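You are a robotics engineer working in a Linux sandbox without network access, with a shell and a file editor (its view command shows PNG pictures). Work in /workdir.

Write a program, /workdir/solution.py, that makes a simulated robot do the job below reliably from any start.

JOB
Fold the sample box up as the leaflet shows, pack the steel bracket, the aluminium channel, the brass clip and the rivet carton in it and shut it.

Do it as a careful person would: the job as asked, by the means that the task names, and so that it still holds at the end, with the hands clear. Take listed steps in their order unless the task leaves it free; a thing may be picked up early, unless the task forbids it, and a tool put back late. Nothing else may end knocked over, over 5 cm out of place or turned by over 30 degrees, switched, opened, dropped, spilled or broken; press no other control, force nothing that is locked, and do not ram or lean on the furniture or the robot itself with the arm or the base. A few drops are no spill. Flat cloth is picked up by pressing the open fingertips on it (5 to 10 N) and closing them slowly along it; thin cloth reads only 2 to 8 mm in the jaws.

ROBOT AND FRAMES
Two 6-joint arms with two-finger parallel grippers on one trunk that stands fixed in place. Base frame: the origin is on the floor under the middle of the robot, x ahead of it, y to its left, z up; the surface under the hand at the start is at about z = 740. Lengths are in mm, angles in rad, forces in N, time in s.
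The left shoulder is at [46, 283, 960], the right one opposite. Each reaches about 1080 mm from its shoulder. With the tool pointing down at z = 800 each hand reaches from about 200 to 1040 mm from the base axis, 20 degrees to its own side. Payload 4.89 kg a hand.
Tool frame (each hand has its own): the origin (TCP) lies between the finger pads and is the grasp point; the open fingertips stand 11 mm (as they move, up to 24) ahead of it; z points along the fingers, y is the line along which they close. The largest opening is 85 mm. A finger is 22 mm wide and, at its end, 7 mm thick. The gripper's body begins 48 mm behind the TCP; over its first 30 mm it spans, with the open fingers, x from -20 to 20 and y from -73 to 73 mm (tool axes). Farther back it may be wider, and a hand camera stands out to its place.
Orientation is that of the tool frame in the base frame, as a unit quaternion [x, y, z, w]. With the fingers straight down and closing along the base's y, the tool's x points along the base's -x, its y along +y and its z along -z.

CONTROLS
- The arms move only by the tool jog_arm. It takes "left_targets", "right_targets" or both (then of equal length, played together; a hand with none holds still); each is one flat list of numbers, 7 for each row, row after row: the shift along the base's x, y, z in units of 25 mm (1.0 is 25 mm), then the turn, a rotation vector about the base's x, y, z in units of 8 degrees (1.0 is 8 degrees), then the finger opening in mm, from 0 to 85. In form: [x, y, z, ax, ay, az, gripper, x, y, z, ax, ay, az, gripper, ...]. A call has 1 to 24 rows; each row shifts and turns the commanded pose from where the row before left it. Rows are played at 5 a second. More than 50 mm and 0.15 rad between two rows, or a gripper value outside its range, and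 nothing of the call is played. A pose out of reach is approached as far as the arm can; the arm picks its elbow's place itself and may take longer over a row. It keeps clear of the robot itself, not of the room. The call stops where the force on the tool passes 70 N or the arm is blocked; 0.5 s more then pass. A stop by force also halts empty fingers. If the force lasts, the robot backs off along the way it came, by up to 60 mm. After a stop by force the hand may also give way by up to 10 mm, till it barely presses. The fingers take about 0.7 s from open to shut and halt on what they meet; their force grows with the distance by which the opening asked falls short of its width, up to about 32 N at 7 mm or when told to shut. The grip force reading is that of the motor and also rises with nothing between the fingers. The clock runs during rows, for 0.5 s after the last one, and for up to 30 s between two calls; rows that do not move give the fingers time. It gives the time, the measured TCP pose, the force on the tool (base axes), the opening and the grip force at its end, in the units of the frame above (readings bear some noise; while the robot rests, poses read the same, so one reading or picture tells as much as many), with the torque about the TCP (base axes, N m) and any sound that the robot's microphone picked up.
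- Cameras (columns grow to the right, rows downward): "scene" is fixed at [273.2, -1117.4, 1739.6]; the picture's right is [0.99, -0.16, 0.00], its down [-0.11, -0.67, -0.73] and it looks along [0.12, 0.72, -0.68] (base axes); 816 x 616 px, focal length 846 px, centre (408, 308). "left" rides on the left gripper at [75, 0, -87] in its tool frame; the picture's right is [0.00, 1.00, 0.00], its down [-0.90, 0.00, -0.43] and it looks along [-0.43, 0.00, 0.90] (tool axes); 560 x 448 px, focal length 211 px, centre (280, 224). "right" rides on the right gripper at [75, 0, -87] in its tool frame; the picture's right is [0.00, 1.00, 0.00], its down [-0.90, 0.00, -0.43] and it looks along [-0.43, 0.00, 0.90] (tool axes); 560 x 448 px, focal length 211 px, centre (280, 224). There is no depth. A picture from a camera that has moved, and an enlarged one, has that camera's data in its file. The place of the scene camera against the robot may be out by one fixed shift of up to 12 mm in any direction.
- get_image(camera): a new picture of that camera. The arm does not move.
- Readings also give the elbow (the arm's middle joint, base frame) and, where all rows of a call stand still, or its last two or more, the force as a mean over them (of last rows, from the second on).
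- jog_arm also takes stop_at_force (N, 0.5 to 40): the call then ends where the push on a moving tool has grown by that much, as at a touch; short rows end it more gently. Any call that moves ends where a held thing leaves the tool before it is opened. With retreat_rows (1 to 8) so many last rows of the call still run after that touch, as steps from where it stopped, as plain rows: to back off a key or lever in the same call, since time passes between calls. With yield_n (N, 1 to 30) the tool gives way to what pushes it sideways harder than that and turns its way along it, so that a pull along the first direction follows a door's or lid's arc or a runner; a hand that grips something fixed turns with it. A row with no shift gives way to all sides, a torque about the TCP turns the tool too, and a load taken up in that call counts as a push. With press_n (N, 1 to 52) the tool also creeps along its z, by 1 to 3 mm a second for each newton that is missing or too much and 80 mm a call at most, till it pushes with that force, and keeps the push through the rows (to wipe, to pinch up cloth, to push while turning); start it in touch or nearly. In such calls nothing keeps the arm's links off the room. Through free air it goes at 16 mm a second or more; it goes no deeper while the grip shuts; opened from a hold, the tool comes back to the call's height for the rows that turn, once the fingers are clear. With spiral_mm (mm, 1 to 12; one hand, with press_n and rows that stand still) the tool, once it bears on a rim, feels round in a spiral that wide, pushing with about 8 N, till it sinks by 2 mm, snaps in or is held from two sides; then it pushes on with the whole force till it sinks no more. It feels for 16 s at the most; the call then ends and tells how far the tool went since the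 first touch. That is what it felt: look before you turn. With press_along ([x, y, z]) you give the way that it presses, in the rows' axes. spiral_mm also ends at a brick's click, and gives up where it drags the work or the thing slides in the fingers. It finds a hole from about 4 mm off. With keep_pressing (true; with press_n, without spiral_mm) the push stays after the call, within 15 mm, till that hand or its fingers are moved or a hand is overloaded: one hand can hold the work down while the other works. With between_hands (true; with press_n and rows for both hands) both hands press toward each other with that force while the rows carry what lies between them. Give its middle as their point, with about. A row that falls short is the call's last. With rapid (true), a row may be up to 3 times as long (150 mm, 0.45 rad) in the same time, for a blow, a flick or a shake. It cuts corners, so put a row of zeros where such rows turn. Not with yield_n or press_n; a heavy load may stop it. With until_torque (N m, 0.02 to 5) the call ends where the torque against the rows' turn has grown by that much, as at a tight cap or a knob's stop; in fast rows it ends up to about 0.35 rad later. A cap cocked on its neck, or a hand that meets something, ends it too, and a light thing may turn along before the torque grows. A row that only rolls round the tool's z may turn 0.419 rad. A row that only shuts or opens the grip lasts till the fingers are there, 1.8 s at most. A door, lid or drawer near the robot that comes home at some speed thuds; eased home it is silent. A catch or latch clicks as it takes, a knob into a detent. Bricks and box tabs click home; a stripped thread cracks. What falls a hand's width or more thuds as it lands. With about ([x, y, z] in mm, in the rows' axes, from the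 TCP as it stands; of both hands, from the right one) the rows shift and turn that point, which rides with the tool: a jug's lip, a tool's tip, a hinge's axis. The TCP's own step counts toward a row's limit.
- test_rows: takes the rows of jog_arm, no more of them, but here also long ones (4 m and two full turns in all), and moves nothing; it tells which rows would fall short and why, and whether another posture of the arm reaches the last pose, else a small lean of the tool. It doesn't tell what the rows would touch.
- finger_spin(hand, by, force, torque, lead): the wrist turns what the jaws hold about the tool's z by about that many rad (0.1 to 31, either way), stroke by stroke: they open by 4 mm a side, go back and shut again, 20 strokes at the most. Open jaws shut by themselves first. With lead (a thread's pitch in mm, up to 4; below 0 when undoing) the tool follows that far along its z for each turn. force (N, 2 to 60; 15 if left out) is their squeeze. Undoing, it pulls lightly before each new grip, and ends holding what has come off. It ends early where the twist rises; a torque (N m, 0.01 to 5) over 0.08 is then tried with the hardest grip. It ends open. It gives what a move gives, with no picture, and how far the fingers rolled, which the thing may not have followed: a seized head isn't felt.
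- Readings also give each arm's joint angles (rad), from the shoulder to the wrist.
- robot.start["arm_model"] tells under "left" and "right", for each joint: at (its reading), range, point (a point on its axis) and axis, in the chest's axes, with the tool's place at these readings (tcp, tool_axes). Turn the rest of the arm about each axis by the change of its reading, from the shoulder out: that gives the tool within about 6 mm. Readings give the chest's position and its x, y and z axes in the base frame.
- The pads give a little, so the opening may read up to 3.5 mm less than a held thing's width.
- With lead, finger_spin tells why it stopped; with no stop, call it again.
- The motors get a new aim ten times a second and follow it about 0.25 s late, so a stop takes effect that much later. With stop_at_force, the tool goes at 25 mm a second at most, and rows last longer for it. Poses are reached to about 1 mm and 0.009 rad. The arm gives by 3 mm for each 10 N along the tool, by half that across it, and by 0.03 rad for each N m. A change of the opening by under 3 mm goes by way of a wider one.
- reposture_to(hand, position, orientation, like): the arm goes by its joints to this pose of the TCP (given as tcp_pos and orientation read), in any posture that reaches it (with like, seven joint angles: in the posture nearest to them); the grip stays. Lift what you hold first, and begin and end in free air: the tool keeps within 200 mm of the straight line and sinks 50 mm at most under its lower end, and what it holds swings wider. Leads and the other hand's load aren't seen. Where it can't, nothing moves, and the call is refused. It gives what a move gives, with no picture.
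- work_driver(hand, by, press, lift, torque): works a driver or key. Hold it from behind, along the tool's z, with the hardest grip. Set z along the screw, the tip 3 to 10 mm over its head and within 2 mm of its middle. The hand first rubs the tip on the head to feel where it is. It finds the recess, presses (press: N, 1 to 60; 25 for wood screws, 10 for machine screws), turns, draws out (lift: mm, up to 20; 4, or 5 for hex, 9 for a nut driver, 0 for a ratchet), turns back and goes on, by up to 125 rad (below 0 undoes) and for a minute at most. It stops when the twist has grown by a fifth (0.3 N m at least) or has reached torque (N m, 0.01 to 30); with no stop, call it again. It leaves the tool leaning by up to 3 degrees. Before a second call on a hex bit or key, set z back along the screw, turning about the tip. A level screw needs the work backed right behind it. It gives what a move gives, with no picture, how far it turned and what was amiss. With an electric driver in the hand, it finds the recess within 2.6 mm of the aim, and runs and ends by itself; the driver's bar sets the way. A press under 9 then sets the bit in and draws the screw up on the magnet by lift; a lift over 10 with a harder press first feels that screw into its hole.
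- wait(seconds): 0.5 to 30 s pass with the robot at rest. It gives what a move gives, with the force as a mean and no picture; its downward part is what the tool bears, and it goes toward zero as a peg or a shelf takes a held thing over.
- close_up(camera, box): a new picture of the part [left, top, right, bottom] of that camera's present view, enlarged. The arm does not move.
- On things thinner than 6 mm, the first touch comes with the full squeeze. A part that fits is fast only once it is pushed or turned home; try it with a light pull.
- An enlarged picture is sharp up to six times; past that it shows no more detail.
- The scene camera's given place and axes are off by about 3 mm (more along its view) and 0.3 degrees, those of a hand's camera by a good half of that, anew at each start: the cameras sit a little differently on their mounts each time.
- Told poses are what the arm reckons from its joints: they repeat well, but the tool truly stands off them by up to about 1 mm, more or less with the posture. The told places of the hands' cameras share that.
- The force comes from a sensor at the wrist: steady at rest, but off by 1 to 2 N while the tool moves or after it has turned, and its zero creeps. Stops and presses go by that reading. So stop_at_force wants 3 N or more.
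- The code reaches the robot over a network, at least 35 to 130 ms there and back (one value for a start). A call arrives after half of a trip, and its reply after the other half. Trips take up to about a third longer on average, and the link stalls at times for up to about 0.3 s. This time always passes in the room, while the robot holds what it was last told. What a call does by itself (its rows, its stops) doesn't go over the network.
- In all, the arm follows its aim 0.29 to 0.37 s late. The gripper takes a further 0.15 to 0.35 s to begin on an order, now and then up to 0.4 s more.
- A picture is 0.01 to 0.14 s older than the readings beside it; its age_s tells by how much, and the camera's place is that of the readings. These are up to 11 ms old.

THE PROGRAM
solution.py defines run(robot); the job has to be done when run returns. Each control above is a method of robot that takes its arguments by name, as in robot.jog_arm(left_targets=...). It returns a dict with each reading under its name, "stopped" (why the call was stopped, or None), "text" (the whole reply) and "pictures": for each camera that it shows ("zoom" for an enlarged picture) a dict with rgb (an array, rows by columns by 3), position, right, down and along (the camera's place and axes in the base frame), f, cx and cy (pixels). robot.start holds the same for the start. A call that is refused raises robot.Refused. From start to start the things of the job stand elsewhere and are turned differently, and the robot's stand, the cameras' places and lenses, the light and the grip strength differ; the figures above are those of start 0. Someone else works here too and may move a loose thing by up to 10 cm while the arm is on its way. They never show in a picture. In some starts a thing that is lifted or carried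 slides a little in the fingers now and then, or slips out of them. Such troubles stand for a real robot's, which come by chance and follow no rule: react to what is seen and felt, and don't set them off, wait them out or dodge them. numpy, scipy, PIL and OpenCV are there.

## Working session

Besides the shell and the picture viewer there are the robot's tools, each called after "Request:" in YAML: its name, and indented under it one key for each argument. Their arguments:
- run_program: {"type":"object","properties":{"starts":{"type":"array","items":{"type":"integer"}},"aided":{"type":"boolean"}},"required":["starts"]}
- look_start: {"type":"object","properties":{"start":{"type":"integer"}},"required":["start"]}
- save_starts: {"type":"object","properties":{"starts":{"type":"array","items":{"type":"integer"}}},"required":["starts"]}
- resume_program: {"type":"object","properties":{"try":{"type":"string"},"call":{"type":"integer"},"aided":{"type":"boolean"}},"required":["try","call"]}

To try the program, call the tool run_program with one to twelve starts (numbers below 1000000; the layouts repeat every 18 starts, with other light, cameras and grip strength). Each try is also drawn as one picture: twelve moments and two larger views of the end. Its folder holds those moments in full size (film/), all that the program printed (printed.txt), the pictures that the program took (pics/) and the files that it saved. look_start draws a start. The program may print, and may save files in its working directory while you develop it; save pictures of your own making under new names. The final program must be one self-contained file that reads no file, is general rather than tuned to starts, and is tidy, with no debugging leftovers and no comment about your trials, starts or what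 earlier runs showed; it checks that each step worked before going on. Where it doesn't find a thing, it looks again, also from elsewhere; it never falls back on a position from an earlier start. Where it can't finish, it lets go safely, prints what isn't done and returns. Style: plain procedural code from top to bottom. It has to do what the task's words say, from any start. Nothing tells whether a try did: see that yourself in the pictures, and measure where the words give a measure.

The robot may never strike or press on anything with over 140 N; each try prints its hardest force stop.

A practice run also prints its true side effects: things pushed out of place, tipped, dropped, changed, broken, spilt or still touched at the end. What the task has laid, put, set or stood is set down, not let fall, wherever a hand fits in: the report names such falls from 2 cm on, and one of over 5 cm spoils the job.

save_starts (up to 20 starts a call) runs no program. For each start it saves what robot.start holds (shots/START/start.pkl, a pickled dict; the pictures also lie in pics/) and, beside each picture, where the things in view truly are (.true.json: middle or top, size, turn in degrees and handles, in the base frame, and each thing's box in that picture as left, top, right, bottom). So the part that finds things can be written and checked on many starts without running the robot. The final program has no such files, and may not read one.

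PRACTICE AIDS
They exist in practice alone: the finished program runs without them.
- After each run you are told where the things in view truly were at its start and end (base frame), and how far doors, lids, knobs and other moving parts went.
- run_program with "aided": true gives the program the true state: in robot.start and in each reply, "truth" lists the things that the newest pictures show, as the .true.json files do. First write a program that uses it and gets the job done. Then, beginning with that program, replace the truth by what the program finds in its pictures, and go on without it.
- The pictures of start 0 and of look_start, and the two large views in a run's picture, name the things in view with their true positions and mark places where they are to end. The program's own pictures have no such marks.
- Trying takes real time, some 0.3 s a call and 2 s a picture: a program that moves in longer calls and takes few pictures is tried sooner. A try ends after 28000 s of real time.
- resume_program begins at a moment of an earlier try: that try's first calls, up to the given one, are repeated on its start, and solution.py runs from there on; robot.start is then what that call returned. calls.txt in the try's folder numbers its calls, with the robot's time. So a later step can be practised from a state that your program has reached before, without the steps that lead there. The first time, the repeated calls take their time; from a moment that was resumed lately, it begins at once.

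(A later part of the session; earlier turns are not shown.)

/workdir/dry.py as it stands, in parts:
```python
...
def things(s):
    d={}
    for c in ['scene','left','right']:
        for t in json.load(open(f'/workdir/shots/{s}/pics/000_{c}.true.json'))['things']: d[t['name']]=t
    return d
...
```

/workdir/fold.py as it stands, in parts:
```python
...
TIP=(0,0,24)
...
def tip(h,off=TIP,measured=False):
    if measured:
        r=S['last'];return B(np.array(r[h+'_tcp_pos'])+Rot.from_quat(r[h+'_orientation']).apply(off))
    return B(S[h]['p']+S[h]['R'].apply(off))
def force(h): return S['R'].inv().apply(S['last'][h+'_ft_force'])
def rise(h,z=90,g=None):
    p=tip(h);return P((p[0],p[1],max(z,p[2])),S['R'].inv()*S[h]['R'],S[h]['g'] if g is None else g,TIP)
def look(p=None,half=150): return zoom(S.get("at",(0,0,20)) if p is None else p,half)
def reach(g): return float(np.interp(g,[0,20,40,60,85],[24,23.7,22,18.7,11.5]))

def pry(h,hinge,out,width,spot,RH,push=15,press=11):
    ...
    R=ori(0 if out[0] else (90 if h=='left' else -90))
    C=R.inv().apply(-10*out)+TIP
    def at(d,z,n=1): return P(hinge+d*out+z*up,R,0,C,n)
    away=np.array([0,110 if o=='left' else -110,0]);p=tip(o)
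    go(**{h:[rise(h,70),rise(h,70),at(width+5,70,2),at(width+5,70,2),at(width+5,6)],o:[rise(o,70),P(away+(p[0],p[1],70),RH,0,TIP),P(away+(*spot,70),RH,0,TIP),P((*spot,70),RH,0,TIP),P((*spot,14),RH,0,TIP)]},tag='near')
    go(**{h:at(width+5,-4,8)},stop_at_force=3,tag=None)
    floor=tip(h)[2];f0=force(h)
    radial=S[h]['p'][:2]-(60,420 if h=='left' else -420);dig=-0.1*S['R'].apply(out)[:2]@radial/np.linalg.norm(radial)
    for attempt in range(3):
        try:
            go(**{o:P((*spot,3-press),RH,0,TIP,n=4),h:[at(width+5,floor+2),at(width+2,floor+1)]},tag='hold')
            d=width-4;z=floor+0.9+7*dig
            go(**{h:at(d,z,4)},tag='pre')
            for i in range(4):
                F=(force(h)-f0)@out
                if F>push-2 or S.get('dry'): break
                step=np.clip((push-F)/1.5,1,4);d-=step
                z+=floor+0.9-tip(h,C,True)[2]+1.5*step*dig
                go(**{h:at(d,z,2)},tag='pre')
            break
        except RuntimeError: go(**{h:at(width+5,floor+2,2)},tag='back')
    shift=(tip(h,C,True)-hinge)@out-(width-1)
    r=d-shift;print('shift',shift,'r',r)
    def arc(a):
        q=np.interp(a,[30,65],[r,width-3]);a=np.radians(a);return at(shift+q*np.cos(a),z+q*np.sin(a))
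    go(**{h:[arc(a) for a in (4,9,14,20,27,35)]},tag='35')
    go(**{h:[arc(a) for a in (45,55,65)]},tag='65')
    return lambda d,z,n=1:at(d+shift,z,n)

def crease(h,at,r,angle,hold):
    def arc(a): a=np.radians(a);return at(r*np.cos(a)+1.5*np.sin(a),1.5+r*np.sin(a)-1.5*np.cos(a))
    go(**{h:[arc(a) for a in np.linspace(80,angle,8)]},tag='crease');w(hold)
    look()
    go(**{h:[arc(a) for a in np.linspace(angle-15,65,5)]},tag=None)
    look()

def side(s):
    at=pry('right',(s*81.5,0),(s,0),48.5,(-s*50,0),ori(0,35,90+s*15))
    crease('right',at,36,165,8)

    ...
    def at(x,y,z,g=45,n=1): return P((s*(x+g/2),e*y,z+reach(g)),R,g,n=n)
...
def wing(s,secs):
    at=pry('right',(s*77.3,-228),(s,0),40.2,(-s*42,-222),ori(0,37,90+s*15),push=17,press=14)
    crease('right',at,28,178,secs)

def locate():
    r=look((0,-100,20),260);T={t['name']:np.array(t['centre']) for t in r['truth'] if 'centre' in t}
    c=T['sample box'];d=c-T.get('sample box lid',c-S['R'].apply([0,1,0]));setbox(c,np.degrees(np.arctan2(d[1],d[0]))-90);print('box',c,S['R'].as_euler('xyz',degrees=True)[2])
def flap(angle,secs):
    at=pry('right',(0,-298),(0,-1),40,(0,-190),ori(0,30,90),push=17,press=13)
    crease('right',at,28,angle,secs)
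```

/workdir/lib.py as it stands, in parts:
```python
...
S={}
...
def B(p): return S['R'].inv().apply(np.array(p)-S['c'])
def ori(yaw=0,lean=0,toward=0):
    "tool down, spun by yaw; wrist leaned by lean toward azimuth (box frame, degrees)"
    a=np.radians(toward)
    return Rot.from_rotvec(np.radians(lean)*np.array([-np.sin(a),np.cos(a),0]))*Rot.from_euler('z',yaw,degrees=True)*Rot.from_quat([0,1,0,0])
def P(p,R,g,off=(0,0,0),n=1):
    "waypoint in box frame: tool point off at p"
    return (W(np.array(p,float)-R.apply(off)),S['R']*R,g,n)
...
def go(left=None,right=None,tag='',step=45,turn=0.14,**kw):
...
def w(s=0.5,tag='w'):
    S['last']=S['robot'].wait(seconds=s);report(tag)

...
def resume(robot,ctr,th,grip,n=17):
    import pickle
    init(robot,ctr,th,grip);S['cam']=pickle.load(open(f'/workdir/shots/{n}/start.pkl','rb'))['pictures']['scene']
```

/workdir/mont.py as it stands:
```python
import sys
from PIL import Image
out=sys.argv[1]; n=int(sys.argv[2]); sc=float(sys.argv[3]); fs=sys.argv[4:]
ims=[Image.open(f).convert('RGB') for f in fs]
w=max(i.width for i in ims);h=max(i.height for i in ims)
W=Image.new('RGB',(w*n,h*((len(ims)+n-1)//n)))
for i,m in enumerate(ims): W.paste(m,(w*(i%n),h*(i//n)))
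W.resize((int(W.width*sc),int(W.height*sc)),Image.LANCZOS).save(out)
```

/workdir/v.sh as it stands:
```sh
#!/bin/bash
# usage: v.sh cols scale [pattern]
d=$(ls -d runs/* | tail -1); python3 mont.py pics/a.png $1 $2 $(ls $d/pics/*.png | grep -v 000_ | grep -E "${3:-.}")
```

Request:
resume_program:
  try: "026_start17"
  call: 105
  aided: true

```text
start 17: the program ran to its end; ended at 216 s after 30 calls; force stops 0; side effects: none; picture: runs/028_start17/film.png
truly, at the start (base frame, mm): sample box middle [482.0, -190.0, 741.0], turned -179.0 degrees; steel bracket middle [505.0, 73.0, 749.0], turned -89.0 degrees; sample box inside top [482.0, -192.0, 743.0], turned -179.0 degrees; aluminium channel middle [327.0, 33.0, 749.0], turned 9.0 degrees; brass clip middle [500.0, 164.0, 749.0], turned -98.0 degrees; rivet carton middle [412.0, 135.0, 749.0], turned 113.0 degrees; sample box left lid wing middle [581.0, -408.0, 741.0], turned to 0.0 degrees (shut 90.0, open 0.0); sample box left back ear middle [589.0, -299.0, 741.0], turned to 0.0 degrees (shut 90.0, open 0.0); sample box lid middle [485.0, -406.0, 741.0], turned to 0.0 degrees (shut 90.0, open 0.0); sample box back wall middle [483.0, -301.0, 741.0], turned to -0.0 degrees (shut 90.0, open 0.0); sample box lid flap middle [486.0, -507.0, 741.0], turned to 0.0 degrees (shut 90.0, open 0.0); sample box left side middle [588.0, -189.0, 741.0], turned to 0.0 degrees (shut 90.0, open 0.0); sample box right lid wing middle [389.0, -411.0, 741.0], turned to 0.0 degrees (shut 90.0, open 0.0); sample box right back ear middle [378.0, -302.0, 741.0], turned to 0.0 degrees (shut 90.0, open 0.0); box leaflet middle [837.0, -92.0, 873.0], turned -89.0 degrees; sample box inner wall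 middle [480.0, -25.0, 741.0], turned to 0.0 degrees (shut 90.0, open 0.0)
truly, at the end (base frame, mm): sample box middle [482.0, -189.0, 742.0], turned -178.0 degrees; steel bracket middle [505.0, 73.0, 749.0], turned -89.0 degrees; sample box inside top [482.0, -190.0, 743.0], turned -178.0 degrees; aluminium channel middle [327.0, 33.0, 749.0], turned 9.0 degrees; brass clip middle [500.0, 164.0, 749.0], turned -98.0 degrees; sample box lid flap middle [492.0, -499.0, 756.0], turned to 48.4 degrees (shut 90.0, open 0.0); sample box lid middle [489.0, -405.0, 741.0], turned to 0.0 degrees (shut 90.0, open 0.0); sample box left lid wing middle [563.0, -406.0, 760.0], turned to 98.9 degrees (shut 90.0, open 0.0); sample box back wall middle [486.0, -299.0, 742.0], turned to -0.0 degrees (shut 90.0, open 0.0); sample box right back ear middle [431.0, -271.0, 765.0], turned to 94.7 degrees (shut 90.0, open 0.0); sample box right lid wing middle [395.0, -411.0, 748.0], turned to 19.9 degrees (shut 90.0, open 0.0); sample box left side middle [563.0, -186.0, 766.0], turned to 90.8 degrees (shut 90.0, open 0.0); sample box right side middle [401.0, -191.0, 766.0], turned to 90.9 degrees (shut 90.0, open 0.0); sample box wall top middle [480.0, -105.0, 789.0], turned to 93.2 degrees (shut 90.0, open 0.0); sample box inner wall middle [480.0, -109.0, 765.0], turned to 86.0 degrees (shut 90.0, open 0.0); sample box front wall middle [480.0, -102.0, 766.0], turned to 89.4 degrees (shut 90.0, open 0.0)
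truly, parts that move: sample box left lid wing turns from 90 (shut) to 0 (open) degrees: 0 at the start, 0 to 172 on the way, 98.9 at the end; sample box left back ear turns from 90 (shut) to 0 (open) degrees: 0 at the start, -37.7 to 168.8 on the way, 94.7 at the end; sample box lid turns from 90 (shut) to 0 (open) degrees: 0 at the start, -0.1 to 0.1 on the way, 0 at the end; sample box back wall turns from 90 (shut) to 0 (open) degrees: -0 at the start, -0.3 to 0.2 on the way, -0 at the end; sample box lid flap turns from 90 (shut) to 0 (open) degrees: 0 at the start, 0 to 94 on the way, 48.4 at the end; sample box left side turns from 90 (shut) to 0 (open) degrees: 0 at the start, 0 to 91 on the way, 90.8 at the end; sample box right lid wing turns from 90 (shut) to 0 (open) degrees: 0 at the start, 0 to 28.1 on the way, 19.9 at the end; sample box right back ear turns from 90 (shut) to 0 (open) degrees: 0 at the start, -37.8 to 170.9 on the way, 94.7 at the end
ear=90;
box [ 478. -191.  742.] 1.8561580474488724
near t179/6 l p(45.6,-207.5,33.0) e(-0.1,0.6,-0.2) a0.3 F(-1.6,-2.1,-0.9) g0.0 r p(-131.7,-228.3,30.3) e(0.8,-0.3,0.3) a0.2 F(0.4,0.4,0.0) g0.0
   ! stopped in row 7 (right hand): touch
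hold t183/9 l p(45.6,-208.0,23.0) e(-0.2,0.1,14.8) a1.1 F(-8.0,4.1,24.9) g0.0 r p(-130.3,-226.7,24.9) e(-0.8,1.3,-0.2) a0.5 F(0.1,-0.5,0.0) g0.0
pre t184/12 r p(-125.6,-227.6,25.7) e(-2.1,0.4,0.0) a0.7 F(-5.1,-0.7,0.1) g0.0
pre t185/14 r p(-123.7,-227.9,25.7) e(-4.2,0.1,0.0) a1.0 F(-11.0,-1.5,2.0) g0.0
pre t186/16 r p(-122.1,-227.5,25.8) e(-5.8,0.5,0.2) a1.4 F(-14.9,-2.1,2.8) g0.0
shift -3.835059131979577 r 32.86534128020058
35 t188/20 r p(-115.9,-227.3,44.4) e(-5.0,0.7,-0.4) a1.4 F(-14.2,-0.6,2.5) g0.0
65 t189/22 r p(-99.6,-227.1,59.3) e(-0.4,0.9,-0.0) a0.5 F(0.2,-0.4,-0.7) g0.0
crease t192/24 r p(-55.6,-227.7,28.4) e(-0.1,0.3,0.4) a0.4 F(0.7,-0.3,0.0) g0.0
w t194/27 l p(50.3,-208.7,23.3) e(4.5,-0.7,15.1) a1.4 F(4.4,-1.4,22.1) g0.0 r p(-55.7,-227.4,27.6) e(-0.2,0.6,-0.4) a0.4 F(0.6,-0.3,0.4) g0.0
   T  box(7.0,-1.2,2.0) yaw-178.0 tilt0; right lid wing=20; inner wall=86;
   T  box(7.0,-1.2,2.0) yaw-178.0 tilt0;
 t197/35 l p(46.0,-207.4,89.2) e(0.3,0.6,0.0) a0.3 F(-1.6,-1.4,-1.1) g0.0
   T  box(5.0,-0.2,2.0) yaw-179.0 tilt0; wall top=93;
box [ 483. -191.  742.] 1.5911402711945895
near t202/42 l p(0.9,-178.7,35.2) e(0.9,-0.7,0.4) a0.1 F(-1.9,-2.1,-1.2) g0.0 r p(0.5,-353.7,29.7) e(0.5,-0.7,-0.3) a0.5 F(-2.1,-1.6,-3.8) g0.0
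   ! stopped in row 7 (right hand): touch
hold t206/47 l p(0.4,-178.3,23.1) e(0.4,-0.3,12.3) a0.8 F(-3.2,2.5,20.1) g0.0 r p(-0.5,-349.5,25.3) e(-0.5,0.5,0.3) a0.3 F(-1.0,-0.4,-0.1) g0.0
pre t207/50 r p(-0.1,-347.5,25.6) e(-0.1,-3.5,0.9) a1.2 F(-2.0,-14.5,0.0) g0.0
shift 1.0416652815954421 r 34.95833471840456
35 t209/54 r p(-0.1,-341.3,46.5) e(-0.1,-3.4,1.6) a1.1 F(-2.3,-12.1,2.9) g0.0
65 t210/56 r p(0.1,-326.1,60.7) e(0.1,-1.5,2.5) a0.7 F(-3.1,-6.9,5.9) g0.0
crease t212/59 r p(0.0,-305.7,64.4) e(0.0,-0.1,11.1) a0.3 F(-6.4,-1.5,28.3) g0.0
w t213/61 l p(0.8,-177.9,23.1) e(0.8,0.1,12.3) a0.8 F(-1.3,2.3,19.7) g0.0 r p(0.0,-305.6,64.4) e(0.0,0.0,11.1) a0.3 F(-6.3,-1.2,28.4) g0.0
   T  box(0.0,0.0,2.0) yaw-178.0 tilt0; lid flap=94;
   T  box(0.0,0.0,2.0) yaw-178.0 tilt0; lid flap=61;
 t216/68 l p(0.3,-178.0,90.3) e(0.3,0.0,-0.5) a0.1 F(-1.7,-2.0,-1.7) g0.0 r p(0.4,-321.7,93.3) e(0.4,0.5,-0.7) a0.4 F(-0.2,0.9,0.1) g0.0
   T  box(-0.9,2.0,2.0) yaw-178.0 tilt0; lid flap=48;
box [ 482. -189.  742.] 1.8561580474488724
```

```bash
cd /workdir && ./v.sh 4 0.4; head -c 1200 runs/028*/printed.txt;sed -n '105,$p' runs/028*/calls.txt | tr '\n' ';' | sed 's/ s jog_arm//g'
```

```text
 t175/1 l p(-46.5,-213.0,78.0) e(2.8,1.6,-11.5) a1.2 F(-1.7,-3.0,-1.1) g0.0
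   T  box(1.1,2.0,2.0) yaw-178.0 tilt0; left lid wing=99; right back ear=95; left back ear=95; right side=91; left side=91; right front ear=90;
box [ 478. -191.  742.] 1.8561580474488724
near t179/6 l p(45.6,-207.5,33.0) e(-0.1,0.6,-0.2) a0.3 F(-1.6,-2.1,-0.9) g0.0 r p(-131.7,-228.3,30.3) e(0.8,-0.3,0.3) a0.2 F(0.4,0.4,0.0) g0.0
   ! stopped in row 7 (right hand): touch
hold t183/9 l p(45.6,-208.0,23.0) e(-0.2,0.1,14.8) a1.1 F(-8.0,4.1,24.9) g0.0 r p(-130.3,-226.7,24.9) e(-0.8,1.3,-0.2) a0.5 F(0.1,-0.5,0.0) g0.0
pre t184/12 r p(-125.6,-227.6,25.7) e(-2.1,0.4,0.0) a0.7 F(-5.1,-0.7,0.1) g0.0
pre t185/14 r p(-123.7,-227.9,25.7) e(-4.2,0.1,0.0) a1.0 F(-11.0,-1.5,2.0) g0.0
pre t186/16 r p(-122.1,-227.5,25.8) e(-5.8,0.5,0.2) a1.4 F(-14.9,-2.1,2.8) g0.0
shift -3.835059131979577 r 32.86534128020058
35 t188/20 r p(-115.9,-227.3,44.4) e(-5.0,0.7,-0.4) a1.4 F(-14.2,-0.6,2.5) g0.0
65 t189/22 r p(-99.6,-227.1,59.3) e(-0.4,0.9,-0.0) a0.5 F(0.2,-0.4,-0.7) g0.0
crease t192/24 r p(-55.6,-227.7,28.4) e(-0.1,0.3,0.4) a0.4 F(0.7,-0.3,0.0) g0.0
w t194/27 l p(50.3,-208.7,23.3) e(4.5,-0.7,15.1) a1.4 F(4.4,-1.4,22.1) g0.0 r p(-55.105 174.0;106 175.1;107 175.1 s close_up;108 178.8;109 180.9;110 182.6;111 184.0;112 185.1;113 186.2;114 188.0;115 189.3;116 191.5;117 194.1 s wait;118 194.2 s close_up;119 195.8;120 195.9 s close_up;121 197.0;122 197.0 s close_up;123 201.9;124 203.9;125 205.5;126 207.0;127 208.8;128 210.1;129 212.4;130 213.4 s wait;131 213.5 s close_up;132 215.2;133 215.2 s close_up;134 216.3;135 216.3 s close_up;
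```

View /workdir/pics/a.png

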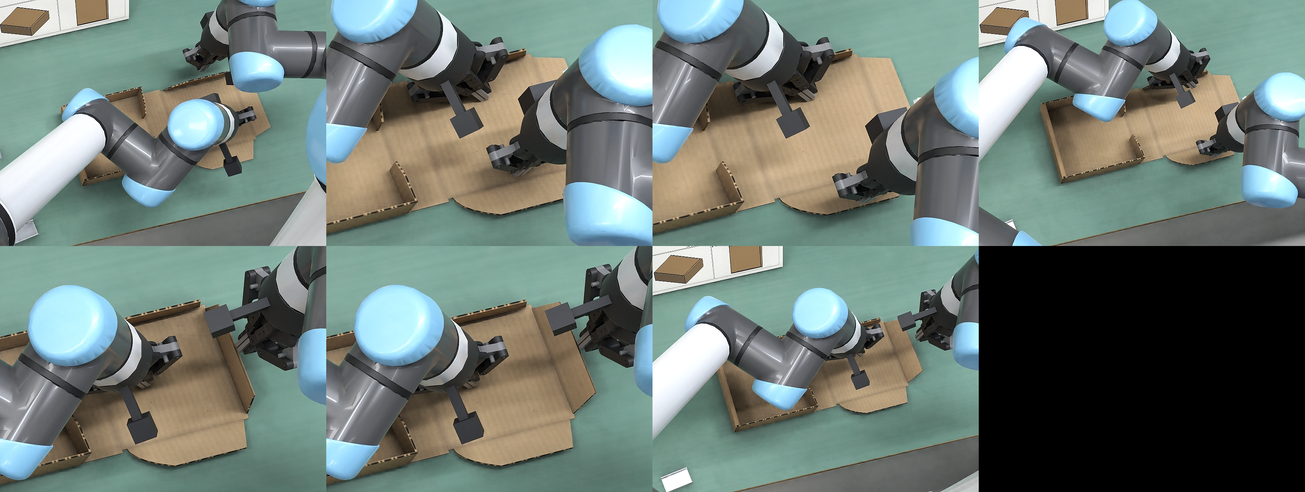

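```bash
cd /workdir && python3 - <<'E'
s=open('fold.py').read()
a=s.index("    for attempt in range(3):\n        try:\n            go(**{o:P((*spot,3-press)");b=s.index("def side(")
s=s[:a]+'''    go(**{o:P((*spot,3-press),RH,0,TIP,n=4),h:[at(width+5,floor+2),at(width+2,floor+1)]},tag='hold')
    d=width-6;z=floor+0.6+9*dig
    go(**{h:at(d,z,4)},tag='pre')
    for i in range(4):
        F=(force(h)-f0)@out
        if F>push-2 or S.get('dry'): break
        step=np.clip((push-F)/1.4,1,5);d-=step
        z+=floor+0.6-tip(h,C,True)[2]+1.4*step*dig
        go(**{h:at(d,z,2)},tag='pre')
    edge=(tip(h,C,True)-hinge)@out;shift=edge-width+0.5;r=d-shift;print('shift',shift,'r',r)
    go(**{h:[at(edge+0.3,floor+0.6,2),at(edge+0.3,floor-1.5,2)]},tag='down')
    def arc(a): a=np.radians(a);return at(shift+r*np.cos(a),z+width*np.sin(a))
    go(**{h:[at(d,z,2)]+[arc(a) for a in (4,9,14,20,27,35)]},tag='35')
    go(**{h:[at(shift+width-2,z+width*.5),at(shift+width+5,10),at(shift+width+4,2.5)]},tag=None);look()
    def arc(a): a=np.radians(a);return at(shift+(width-4)*np.cos(a),min(width*(np.sin(a)-.2),width*.72))
    go(**{h:[arc(a) for a in (15,22,30,38,46,55)]},tag='55')
    go(**{h:[arc(a) for a in (65,78,90)]},tag='90')
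    return lambda d,z,n=1:at(d+shift,z,n)

def crease(h,at,r,angle,hold):
    def arc(a): a=np.radians(a);return at(r*np.cos(a)+1.5*np.sin(a),1.5+r*np.sin(a)-1.5*np.cos(a))
    go(**{h:[arc(a) for a in np.linspace(100,angle,7)]},tag='crease');w(hold)
    look()
    go(**{h:[arc(a) for a in np.linspace(angle-15,65,5)]},tag=None)
    look()

'''+s[b:]
open('fold.py','w').write(s)
E
cat > solution.py <<'E'
import sys; sys.path.insert(0,'/workdir')
from fold import *
def run(robot):
    resume(robot,(478,-191),1.85,(0,0))
    S['at']=(0,-200,20)
    wing(-1,2)
    go(left=rise('left',70));locate()
    flap(100,0.5)
    go(left=rise('left',70),right=rise('right',70));locate()
E
```

```text
(no output)
```

Request:
resume_program:
  try: "028_start17"
  call: 106
  aided: true

```text
start 17: the program ran to its end; ended at 225 s after 35 calls; force stops 0; side effects: none; picture: runs/029_start17/film.png
truly, at the start (base frame, mm): sample box middle [482.0, -190.0, 741.0], turned -179.0 degrees; steel bracket middle [505.0, 73.0, 749.0], turned -89.0 degrees; sample box inside top [482.0, -192.0, 743.0], turned -179.0 degrees; aluminium channel middle [327.0, 33.0, 749.0], turned 9.0 degrees; brass clip middle [500.0, 164.0, 749.0], turned -98.0 degrees; rivet carton middle [412.0, 135.0, 749.0], turned 113.0 degrees; sample box left lid wing middle [581.0, -408.0, 741.0], turned to 0.0 degrees (shut 90.0, open 0.0); sample box left back ear middle [589.0, -299.0, 741.0], turned to 0.0 degrees (shut 90.0, open 0.0); sample box lid middle [485.0, -406.0, 741.0], turned to 0.0 degrees (shut 90.0, open 0.0); sample box back wall middle [483.0, -301.0, 741.0], turned to -0.0 degrees (shut 90.0, open 0.0); sample box lid flap middle [486.0, -507.0, 741.0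], turned to 0.0 degrees (shut 90.0, open 0.0); sample box left side middle [588.0, -189.0, 741.0], turned to 0.0 degrees (shut 90.0, open 0.0); sample box right lid wing middle [389.0, -411.0, 741.0], turned to 0.0 degrees (shut 90.0, open 0.0); sample box right back ear middle [378.0, -302.0, 741.0], turned to 0.0 degrees (shut 90.0, open 0.0); box leaflet middle [837.0, -92.0, 873.0], turned -89.0 degrees; sample box inner wall middle [480.0, -25.0, 741.0], turned to 0.0 degrees (shut 90.0, open 0.0)
truly, at the end (base frame, mm): sample box middle [483.0, -184.0, 741.0], turned -179.0 degrees; aluminium channel middle [327.0, 33.0, 749.0], turned 9.0 degrees; brass clip middle [500.0, 164.0, 749.0], turned -98.0 degrees; sample box lid flap middle [490.0, -493.0, 757.0], turned to 53.4 degrees (shut 90.0, open 0.0); sample box lid middle [488.0, -400.0, 741.0], turned to 0.0 degrees (shut 90.0, open 0.0); sample box right lid wing middle [414.0, -405.0, 760.0], turned to 97.2 degrees (shut 90.0, open 0.0); sample box left lid wing middle [562.0, -401.0, 760.0], turned to 98.9 degrees (shut 90.0, open 0.0); sample box back wall middle [486.0, -294.0, 741.0], turned to -0.0 degrees (shut 90.0, open 0.0); sample box right back ear middle [431.0, -266.0, 765.0], turned to 94.7 degrees (shut 90.0, open 0.0); sample box right side middle [402.0, -186.0, 766.0], turned to 90.9 degrees (shut 90.0, open 0.0); sample box left side middle [564.0, -182.0, 766.0], turned to 90.8 degrees (shut 90.0, open 0.0); sample box wall top middle [481.0, -100.0, 789.0], turned to 93.1 degrees (shut 90.0, open 0.0); sample box inner wall middle [481.0, -104.0, 765.0], turned to 86.0 degrees (shut 90.0, open 0.0); sample box front wall middle [481.0, -97.0, 766.0], turned to 89.4 degrees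 (shut 90.0, open 0.0); box leaflet middle [837.0, -92.0, 873.0], turned -89.0 degrees
truly, parts that move: sample box left lid wing turns from 90 (shut) to 0 (open) degrees: 0 at the start, 0 to 99 on the way, 98.9 at the end; sample box left back ear turns from 90 (shut) to 0 (open) degrees: 0 at the start, 0 to 94.8 on the way, 94.6 at the end; sample box lid turns from 90 (shut) to 0 (open) degrees: 0 at the start, 0 to 0.1 on the way, 0 at the end; sample box back wall turns from 90 (shut) to 0 (open) degrees: -0 at the start, -0.1 to -0 on the way, -0 at the end; sample box lid flap turns from 90 (shut) to 0 (open) degrees: 0 at the start, 0 to 99 on the way, 53.4 at the end; sample box left side turns from 90 (shut) to 0 (open) degrees: 0 at the start, 0 to 90.8 on the way, 90.8 at the end; sample box right lid wing turns from 90 (shut) to 0 (open) degrees: 0 at the start, 0 to 172 on the way, 97.2 at the end; sample box right back ear turns from 90 (shut) to 0 (open) degrees: 0 at the start, 0 to 94.8 on the way, 94.7 at the end
4) g0.0
pre t185/11 r p(-122.2,-227.1,25.7) e(-4.7,0.9,0.3) a1.1 F(-15.9,-1.6,2.7) g0.0
shift -4.3701706316978175 r 34.526817960306005
down t186/14 r p(-122.9,-227.1,24.1) e(0.0,0.9,1.6) a0.4 F(-3.4,1.0,6.3) g0.0
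35 t189/18 r p(-115.3,-227.2,47.4) e(-4.1,0.8,-1.0) a1.0 F(-12.2,-1.2,1.7) g0.0
   T  box(6.0,-1.2,2.0) yaw-178.0 tilt0; left lid wing=99; right lid wing=12; left back ear=95; right back ear=95; left side=91; right side=91; wall top=93; front wall=89;
55 t192/25 r p(-106.0,-227.1,49.4) e(-2.3,0.9,0.5) a0.5 F(-8.4,-0.5,4.6) g0.0
90 t193/28 r p(-84.0,-227.0,52.7) e(-1.0,1.0,-0.2) a0.5 F(-4.1,-1.0,2.2) g0.0
crease t195/32 r p(-55.3,-227.2,30.1) e(-0.3,0.8,2.1) a0.4 F(-2.8,0.7,7.8) g0.0
w t198/36 l p(50.0,-208.6,23.1) e(4.3,-0.6,14.9) a1.5 F(4.2,-1.2,22.0) g0.0 r p(-55.3,-227.2,30.1) e(-0.3,0.8,2.1) a0.4 F(-3.0,0.5,8.3) g0.0
   T  box(6.0,-1.2,2.0) yaw-178.0 tilt0; right lid wing=172;
   T  box(6.0,-1.2,2.0) yaw-178.0 tilt0; right lid wing=97;
 t201/43 l p(45.1,-208.3,88.9) e(-0.6,-0.2,-0.3) a0.2 F(-2.1,-2.2,-0.6) g0.0
   T  box(4.0,0.9,2.0) yaw-178.0 tilt0;
box [ 482. -190.  742.] 1.5838115708619398
near t206/49 l p(0.1,-178.5,35.4) e(0.1,-0.5,0.6) a0.2 F(-1.0,-2.1,-0.5) g0.0 r p(-0.3,-352.9,30.4) e(-0.3,0.1,0.4) a0.3 F(-2.7,-1.6,-3.5) g0.0
   ! stopped in row 7 (right hand): touch
hold t209/54 l p(0.1,-178.7,23.0) e(0.1,-0.7,12.2) a1.0 F(-5.8,0.2,21.3) g0.0 r p(0.0,-349.5,25.3) e(0.0,0.5,0.3) a0.4 F(0.1,0.5,0.0) g0.0
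pre t211/57 r p(0.5,-346.7,25.9) e(0.5,-4.7,1.6) a1.3 F(0.5,-16.7,0.0) g0.0
shift -0.23940045138033383 r 34.239400451380334
down t212/59 r p(0.4,-347.5,23.9) e(0.4,0.0,1.4) a0.4 F(0.3,-1.1,3.9) g0.0
35 t214/64 r p(0.5,-338.7,49.0) e(0.5,-2.9,1.7) a0.8 F(0.0,-10.5,3.3) g0.0
   T  box(1.0,1.0,2.0) yaw-179.0 tilt0; lid flap=14;
55 t218/70 r p(-0.0,-329.6,50.0) e(-0.0,-1.2,1.2) a0.6 F(0.3,-5.0,2.1) g0.0
90 t219/73 r p(-0.0,-308.5,54.0) e(-0.0,-0.8,1.2) a0.5 F(0.6,-3.7,0.9) g0.0
crease t221/76 r p(-0.1,-304.4,53.8) e(-0.1,-0.0,0.5) a0.5 F(0.6,-3.4,0.7) g0.0
w t222/77 l p(0.7,-177.0,23.0) e(0.7,1.0,12.2) a0.8 F(-4.3,4.6,21.3) g0.0 r p(-0.1,-304.3,53.7) e(-0.1,0.1,0.4) a0.5 F(0.7,-3.4,0.7) g0.0
   T  box(1.0,1.0,2.0) yaw-179.0 tilt0; lid flap=99;
   T  box(1.0,1.0,2.0) yaw-179.0 tilt0; lid flap=73;
 t225/84 l p(-0.1,-178.3,91.0) e(-0.1,-0.3,0.2) a0.2 F(-1.4,-1.6,-1.7) g0.0 r p(0.3,-320.6,93.5) e(0.3,0.3,-0.5) a0.4 F(0.5,0.9,-0.3) g0.0
   T  box(1.2,6.0,1.0) yaw-179.0 tilt0; lid flap=53; inner wall=86;
box [ 483. -184.  741.] 1.326054376704903
```

```bash
cd /workdir && tail -2 runs/029*/calls.txt; python3 - <<'E'
from dry import things
for k,t in things(17).items():
    if 'sample' not in k: print(t)
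E
cat >> fold.py <<'E'

def pack(c,yaw,width,slot):
    "yaw: direction of the long side in the base frame"
    a=(yaw-S['R'].as_euler('xyz',degrees=True)[2]+90)%180-90;p=B((*c,740));R=ori(a)
    go(left=[rise('left',100),P((p[0],p[1],100),R,width+24,TIP),P((p[0],p[1],30),R,width+24,TIP),P((p[0],p[1],2),R,width+24,TIP,n=3)],tag='at')
    go(left=P((p[0],p[1],2),R,width-12,TIP),tag='grip')
    go(left=[P((p[0],p[1],70),R,width-12,TIP,n=3),P((*slot,70),ori(),width-12,TIP),P((*slot,12),ori(),width-12,TIP),P((*slot,5),ori(),width-12,TIP,n=2)],tag='down')
    go(left=[P((*slot,5),ori(),width+8,TIP,n=2),P((*slot,80),ori(),width+8,TIP,n=3)],tag=None)

def raise_lid():
    RH=ori(0,45,90)
    go(left=[P((-81.5,20,80),RH,0,TIP),P((-81.5,20,57),RH,0,TIP),P((-81.5,20,46),RH,0,TIP,n=3)],tag='hold')
    def T(y,z,lean,g,n=1): return P((0,y,z),ori(0,lean,-90),g,(0,g/2+3,reach(g)),n)
    def arc(a,r,lean=48,g=0,n=1): a=np.radians(a);return T(-86.6-r*np.cos(a)-1.5*np.sin(a),1.5+r*np.sin(a),lean,g,n)
    go(right=[T(-345,60,48,0),T(-330,9,48,0),T(-303,9,48,0,2),T(-298,20,48,0),T(-293,35,50,0),arc(15,202,54),arc(22,196,58),arc(30,190,58)],tag='30');look()
    go(right=[arc(a,r,58,55) for a,r in ((40,185),(50,180),(60,175),(70,160),(76,135),(82,110),(88,100))],tag='88');look()
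    go(right=[cup(e) for e in (90,80,70,62,55)],tag='e55');look()
def cup(e,n=1):
    e=np.radians(e);y=-86.6+50*np.cos(e)-1.5*np.sin(e);z=49.6+50*np.sin(e)+1.5*np.cos(e)
    return P((0,y+1.5,z),ori(0,min(58,np.degrees(np.arccos((y+88.1)/57))),-90),55,(0,29.5,reach(55)),n)
def shut():
    RH=ori(0,50,90);E=(0,-4,24)
    go(left=[P((-81.5,50,75),ori(0,45,90),0,TIP),P((-70,115,65),RH,0,TIP),P((0,105,20),RH,0,E),P((0,87,18),RH,0,E,n=3)],tag='stop');look()
    go(right=[cup(e) for e in (48,41,34,27,21,16)],tag='e16');look()
    RH=ori(0,35,90)
    go(left=[P((0,125,20),ori(0,50,90),0,E),P((0,125,90),RH,0,E),P((0,99,84),RH,0,E),P((0,86,72),RH,0,E,n=2),P((0,68,68),RH,0,E,n=3)],tag='flap');look()
    go(left=P((0,69,58),RH,0,E,n=3),right=cup(11),tag='in');look()
    go(left=[P((0,90,60),RH,0,E,n=2),P((0,95,100),RH,0,E)],tag='off');look()
    go(right=[cup(e,2) for e in (7,3,0,-3)],tag='e0');look()
    go(left=[P((0,55,100),RH,0,E),P((0,55,60),RH,0,E,n=3),P((0,55,50),RH,0,E,n=3)],tag='press');look()
    go(left=rise('left',120),right=rise('right',120));look();w(10);look()
E
cat > solution.py <<'E'
import sys; sys.path.insert(0,'/workdir')
from fold import *
def run(robot):
    resume(robot,(483,-184),1.35,(0,0))
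    pack((505,73),-89,34,(35,30));pack((327,33),99,32,(-35,-30));pack((500,164),-98,30,(35,-30));pack((412,135),113,36,(-35,30))
    look()
    S['at']=(0,-90,60);S['half']=200
    raise_lid();S['at']=(0,0,50);S['half']=150;shut()
E
sed -i 's/^def look(.*/def look(p=None,half=None): return zoom(S.get("at",(0,0,20)) if p is None else p,half or S.get("half",150))/' fold.py; python3 dry.py 17
```

```text
140 224.9 s jog_arm
141 225.0 s close_up
{'name': 'steel bracket', 'centre': [505.0, 73.0, 749.0], 'size': [60.0, 34.0, 19.0], 'yaw': -89.0, 'tilt': 0, 'foot_top_z': [740.0, 759.0], 'box': [519, 88, 560, 112]}
{'name': 'aluminium channel', 'centre': [327.0, 33.0, 749.0], 'size': [32.0, 56.0, 19.0], 'yaw': 9.0, 'tilt': 0, 'foot_top_z': [740.0, 759.0]}
{'name': 'brass clip', 'centre': [500.0, 164.0, 749.0], 'size': [34.0, 30.0, 19.0], 'yaw': -98.0, 'tilt': 0, 'foot_top_z': [740.0, 759.0]}
{'name': 'rivet carton', 'centre': [412.0, 135.0, 749.0], 'size': [55.0, 36.0, 19.0], 'yaw': 113.0, 'tilt': 0, 'foot_top_z': [740.0, 759.0]}
{'name': 'box leaflet', 'centre': [837.0, -92.0, 873.0], 'size': [420.0, 193.0, 265.0], 'yaw': -89.0, 'tilt': 0, 'foot_top_z': [740.0, 1005.0], 'box': [309, 224, 560, 407]}
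17 t 76 calls 28
```

Request:
resume_program:
  try: "029_start17"
  call: 140
  aided: true

```text
start 17: the program crashed; ended at 282 s after 22 calls; force stops 1, the hardest at 84 N; side effects: sample box flap is still touched; sample box right side is still touched; picture: runs/030_start17/film.png
truly, at the start (base frame, mm): sample box middle [482.0, -190.0, 741.0], turned -179.0 degrees; steel bracket middle [505.0, 73.0, 749.0], turned -89.0 degrees; sample box inside top [482.0, -192.0, 743.0], turned -179.0 degrees; aluminium channel middle [327.0, 33.0, 749.0], turned 9.0 degrees; brass clip middle [500.0, 164.0, 749.0], turned -98.0 degrees; rivet carton middle [412.0, 135.0, 749.0], turned 113.0 degrees; sample box left lid wing middle [581.0, -408.0, 741.0], turned to 0.0 degrees (shut 90.0, open 0.0); sample box left back ear middle [589.0, -299.0, 741.0], turned to 0.0 degrees (shut 90.0, open 0.0); sample box lid middle [485.0, -406.0, 741.0], turned to 0.0 degrees (shut 90.0, open 0.0); sample box back wall middle [483.0, -301.0, 741.0], turned to -0.0 degrees (shut 90.0, open 0.0); sample box lid flap middle [486.0, -507.0, 741.0], turned to 0.0 degrees (shut 90.0, open 0.0); sample box left side middle [588.0, -189.0, 741.0], turned to 0.0 degrees (shut 90.0, open 0.0); sample box right lid wing middle [389.0, -411.0, 741.0], turned to 0.0 degrees (shut 90.0, open 0.0); sample box right back ear middle [378.0, -302.0, 741.0], turned to 0.0 degrees (shut 90.0, open 0.0); box leaflet middle [837.0, -92.0, 873.0], turned -89.0 degrees; sample box inner wall middle [480.0, -25.0, 741.0], turned to 0.0 degrees (shut 90.0, open 0.0)
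truly, at the end (base frame, mm): sample box middle [478.0, -148.0, 741.0], turned -177.0 degrees; steel bracket middle [511.0, -120.0, 752.0], turned -176.0 degrees; sample box inside top [478.0, -150.0, 743.0], turned -177.0 degrees; aluminium channel middle [446.0, -183.0, 753.0], turned 93.0 degrees; brass clip middle [515.0, -179.0, 752.0], turned -176.0 degrees; rivet carton middle [442.0, -124.0, 752.0], turned -178.0 degrees; sample box right side middle [397.0, -152.0, 766.0], turned to 91.0 degrees (shut 90.0, open 0.0); sample box lid flap middle [486.0, -298.0, 901.0], turned to 100.8 degrees (shut 90.0, open 0.0); sample box lid middle [486.0, -300.0, 821.0], turned to 77.8 degrees (shut 90.0, open 0.0); sample box right back ear middle [428.0, -232.0, 765.0], turned to 94.3 degrees (shut 90.0, open 0.0); sample box right lid wing middle [410.0, -287.0, 828.0], turned to 97.1 degrees (shut 90.0, open 0.0); sample box left lid wing middle [559.0, -279.0, 828.0], turned to 98.8 degrees (shut 90.0, open 0.0); sample box wall top middle [473.0, -65.0, 789.0], turned to 93.1 degrees (shut 90.0, open 0.0); sample box inner wall middle [474.0, -69.0, 765.0], turned to 86.0 degrees (shut 90.0, open 0.0); sample box front wall middle [473.0, -61.0, 766.0], turned to 89.4 degrees (shut 90.0, open 0.0); sample box back wall middle [484.0, -259.0, 741.0], turned to -0.2 degrees (shut 90.0, open 0.0)
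truly, parts that move: sample box left lid wing turns from 90 (shut) to 0 (open) degrees: 0 at the start, 0 to 99 on the way, 98.8 at the end; sample box left back ear turns from 90 (shut) to 0 (open) degrees: 0 at the start, 0 to 94.8 on the way, 94.5 at the end; sample box lid turns from 90 (shut) to 0 (open) degrees: 0 at the start, 0 to 79.9 on the way, 77.8 at the end; sample box back wall turns from 90 (shut) to 0 (open) degrees: -0 at the start, -0.3 to -0 on the way, -0.2 at the end; sample box lid flap turns from 90 (shut) to 0 (open) degrees: 0 at the start, 0 to 112.2 on the way, 100.8 at the end; sample box left side turns from 90 (shut) to 0 (open) degrees: 0 at the start, 0 to 90.8 on the way, 90.8 at the end; sample box right lid wing turns from 90 (shut) to 0 (open) degrees: 0 at the start, 0 to 172 on the way, 97.1 at the end; sample box right back ear turns from 90 (shut) to 0 (open) degrees: 0 at the start, 0 to 94.7 on the way, 94.3 at the end
at t229/3 l p(28.2,257.0,26.6) e(0.1,0.6,0.6) a0.3 F(0.2,0.3,0.4) g58.8
grip t231/4 l p(28.2,257.0,26.7) e(0.1,0.6,0.7) a0.4 F(0.2,0.2,0.4) g33.6
down t235/9 l p(34.6,30.9,33.5) e(-0.4,0.9,4.5) a0.2 F(-2.0,-0.9,4.7) g33.6
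at t242/13 l p(-151.4,221.9,27.1) e(-0.6,1.3,1.1) a0.2 F(-3.6,-4.5,-4.1) g56.8
grip t243/15 l p(-151.5,221.9,27.1) e(-0.7,1.3,1.1) a0.2 F(-2.9,-4.0,-4.1) g32.0
down t247/19 l p(-34.7,-28.9,30.2) e(0.3,1.1,1.2) a0.4 F(-1.5,-2.1,-2.6) g32.0
at t253/23 l p(25.3,348.5,27.7) e(0.1,1.0,1.7) a0.3 F(0.2,0.1,-0.1) g54.0
grip t255/24 l p(25.3,348.5,27.8) e(0.1,1.0,1.8) a0.4 F(-0.1,0.3,-0.1) g29.6
down t259/28 l p(35.4,-29.4,30.4) e(0.4,0.6,1.4) a0.4 F(-1.5,-1.8,-2.2) g29.6
at t265/32 l p(-63.6,321.6,27.8) e(-0.2,1.0,1.8) a0.3 F(-3.1,-4.4,-3.4) g60.4
grip t266/33 l p(-63.6,321.4,27.9) e(-0.2,0.8,1.9) a0.3 F(-3.3,-4.0,-3.1) g36.0
down t270/37 l p(-35.6,30.4,30.9) e(-0.6,0.4,1.9) a0.3 F(-1.0,-2.2,-2.2) g36.0
   T  box(0.0,0.0,1.0) yaw-179.0 tilt0; lid flap=53; wall top=93; right side=91; front wall=89; right back ear=95; left side=91; left lid wing=99; right lid wing=97; left back ear=95;
hold t275/43 l p(-81.8,37.7,68.7) e(-0.3,0.8,5.7) a0.3 F(-2.8,-1.8,8.3) g0.0
30 t280/50 r p(0.5,-276.8,109.0) e(0.5,-3.0,2.3) a0.8 F(-0.7,-7.9,7.7) g0.0
   T  box(-1.7,13.0,1.0) yaw-178.0 tilt0; lid flap=80; inner wall=86; lid=35;
   ! stopped in row 7 (right hand): the force on the tool passed its limit at 84 N (the readings are from after the stop)
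88 t282/55 r p(-0.9,-155.5,129.1) e(-0.9,-31.2,43.2) a3.9 F(-10.0,-5.9,37.6) g84.0
   T  box(-4.2,36.1,1.0) yaw-177.0 tilt0; lid flap=105; lid=78;
Traceback (most recent call last):
  File "solution.py", line 8, in run
    raise_lid();S['at']=(0,0,50);S['half']=150;shut()
    ~~~~~~~~~^^
  File "/workdir/fold.py", line 111, in raise_lid
    go(right=[arc(a,r,58,55) for a,r in ((40,185),(50,180),(60,175),(70,160),(76,135),(82,110),(88,100))],tag='88');look()
    ~~^^^^^^^^^^^^^^^^^^^^^^^^^^^^^^^^^^^^^^^^^^^^^^^^^^^^^^^^^^^^^^^^^^^^^^^^^^^^^^^^^^^^^^^^^^^^^^^^^^^^^^^^^^^^^
  File "/workdir/lib.py", line 56, in go
    if r['stopped'] and 'stop_at_force' not in kw: zoom();raise RuntimeError('stopped')
                                                          ^^^^^^^^^^^^^^^^^^^^^^^^^^^^^
RuntimeError: stopped
```

```bash
cd /workdir && ./v.sh 4 0.42; head -c 1800 runs/030*/printed.txt;sed -n '140,$p' runs/030*/calls.txt | tr '\n' ';' | sed 's/ s jog_arm//g'
```

```text
at t229/3 l p(28.2,257.0,26.6) e(0.1,0.6,0.6) a0.3 F(0.2,0.3,0.4) g58.8
grip t231/4 l p(28.2,257.0,26.7) e(0.1,0.6,0.7) a0.4 F(0.2,0.2,0.4) g33.6
down t235/9 l p(34.6,30.9,33.5) e(-0.4,0.9,4.5) a0.2 F(-2.0,-0.9,4.7) g33.6
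at t242/13 l p(-151.4,221.9,27.1) e(-0.6,1.3,1.1) a0.2 F(-3.6,-4.5,-4.1) g56.8
grip t243/15 l p(-151.5,221.9,27.1) e(-0.7,1.3,1.1) a0.2 F(-2.9,-4.0,-4.1) g32.0
down t247/19 l p(-34.7,-28.9,30.2) e(0.3,1.1,1.2) a0.4 F(-1.5,-2.1,-2.6) g32.0
at t253/23 l p(25.3,348.5,27.7) e(0.1,1.0,1.7) a0.3 F(0.2,0.1,-0.1) g54.0
grip t255/24 l p(25.3,348.5,27.8) e(0.1,1.0,1.8) a0.4 F(-0.1,0.3,-0.1) g29.6
down t259/28 l p(35.4,-29.4,30.4) e(0.4,0.6,1.4) a0.4 F(-1.5,-1.8,-2.2) g29.6
at t265/32 l p(-63.6,321.6,27.8) e(-0.2,1.0,1.8) a0.3 F(-3.1,-4.4,-3.4) g60.4
grip t266/33 l p(-63.6,321.4,27.9) e(-0.2,0.8,1.9) a0.3 F(-3.3,-4.0,-3.1) g36.0
down t270/37 l p(-35.6,30.4,30.9) e(-0.6,0.4,1.9) a0.3 F(-1.0,-2.2,-2.2) g36.0
   T  box(0.0,0.0,1.0) yaw-179.0 tilt0; lid flap=53; wall top=93; right side=91; front wall=89; right back ear=95; left side=91; left lid wing=99; right lid wing=97; left back ear=95;
hold t275/43 l p(-81.8,37.7,68.7) e(-0.3,0.8,5.7) a0.3 F(-2.8,-1.8,8.3) g0.0
30 t280/50 r p(0.5,-276.8,109.0) e(0.5,-3.0,2.3) a0.8 F(-0.7,-7.9,7.7) g0.0
   T  box(-1.7,13.0,1.0) yaw-178.0 tilt0; lid flap=80; inner wall=86; lid=35;
   ! stopped in row 7 (right hand): the force on the tool passed its limit at 84 N (the readings are from after the stop)
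88 t282/55 r p(-0.9,-155.5,129.1) e(-0.9,-31.2,43.2) a3.9 F(-10.0,-5.9,37.6) g84.0
   T  box(-4.2,36.1,1.0) yaw-177.0 tilt0; lid flap=105; lid=78;
Traceback (most recent call last):
```

View /workdir/pics/a.png

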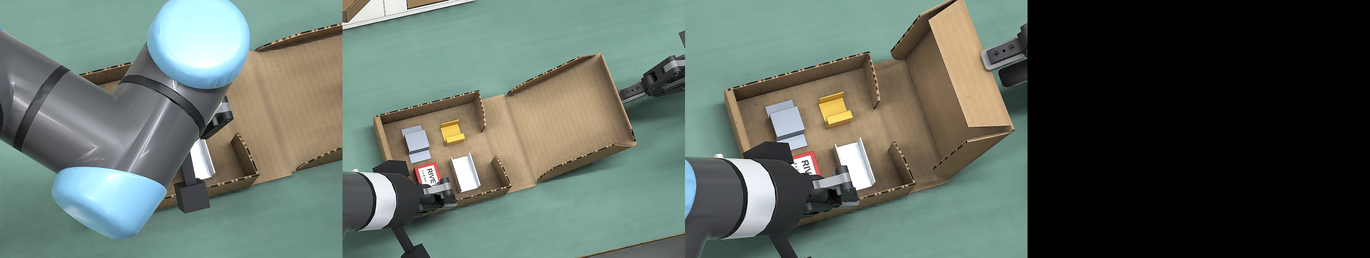

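```bash
cd /workdir && python3 - <<'E'
s=open('fold.py').read()
a=s.index("    go(right=[T(-345,60,48,0)");b=s.index("    go(right=[arc(a,r,58,55)")
s=s[:a]+'''    def flap(a,g,out=0,n=1):
        Q=Rot.from_euler('x',-a,degrees=True);p=np.array([0,-211.4,0])+(14+out)*np.array([0,-.6,.8])
        return P(Q.apply(p)+(0,-86.6,1.5),Q*ori(0,37,-90),g,TIP,n)
    go(right=[flap(0,26,50,3),flap(0,26,0,3),flap(0,0)],tag='pinch')
    go(right=[flap(a,0) for a in (3,8,15,22,30,38,46,54,60)],tag='60');look()
    go(right=[flap(a,0) for a in (52,44,36,30)]+[flap(30,26,0,3),flap(30,26,45)],tag='free');look()
    go(right=[T(-330,170,30,0),T(-330,75,60,0),arc(21,190,60),arc(30,190,60)],tag='30');look()
'''+s[b:]
s=s.replace("P((-81.5,20,46),RH,0,TIP,n=3)","P((-81.5,20,41),RH,0,TIP,n=3)")
open('fold.py','w').write(s)
E
cat > solution.py <<'E'
import sys; sys.path.insert(0,'/workdir')
from fold import *
def run(robot):
    resume(robot,(483,-184),1.35,(0,0))
    S['at']=(0,-90,60);S['half']=200
    raise_lid();S['at']=(0,0,50);S['half']=150;shut()
E
python3 dry.py 17
```

```text
17 t 42 calls 15
```

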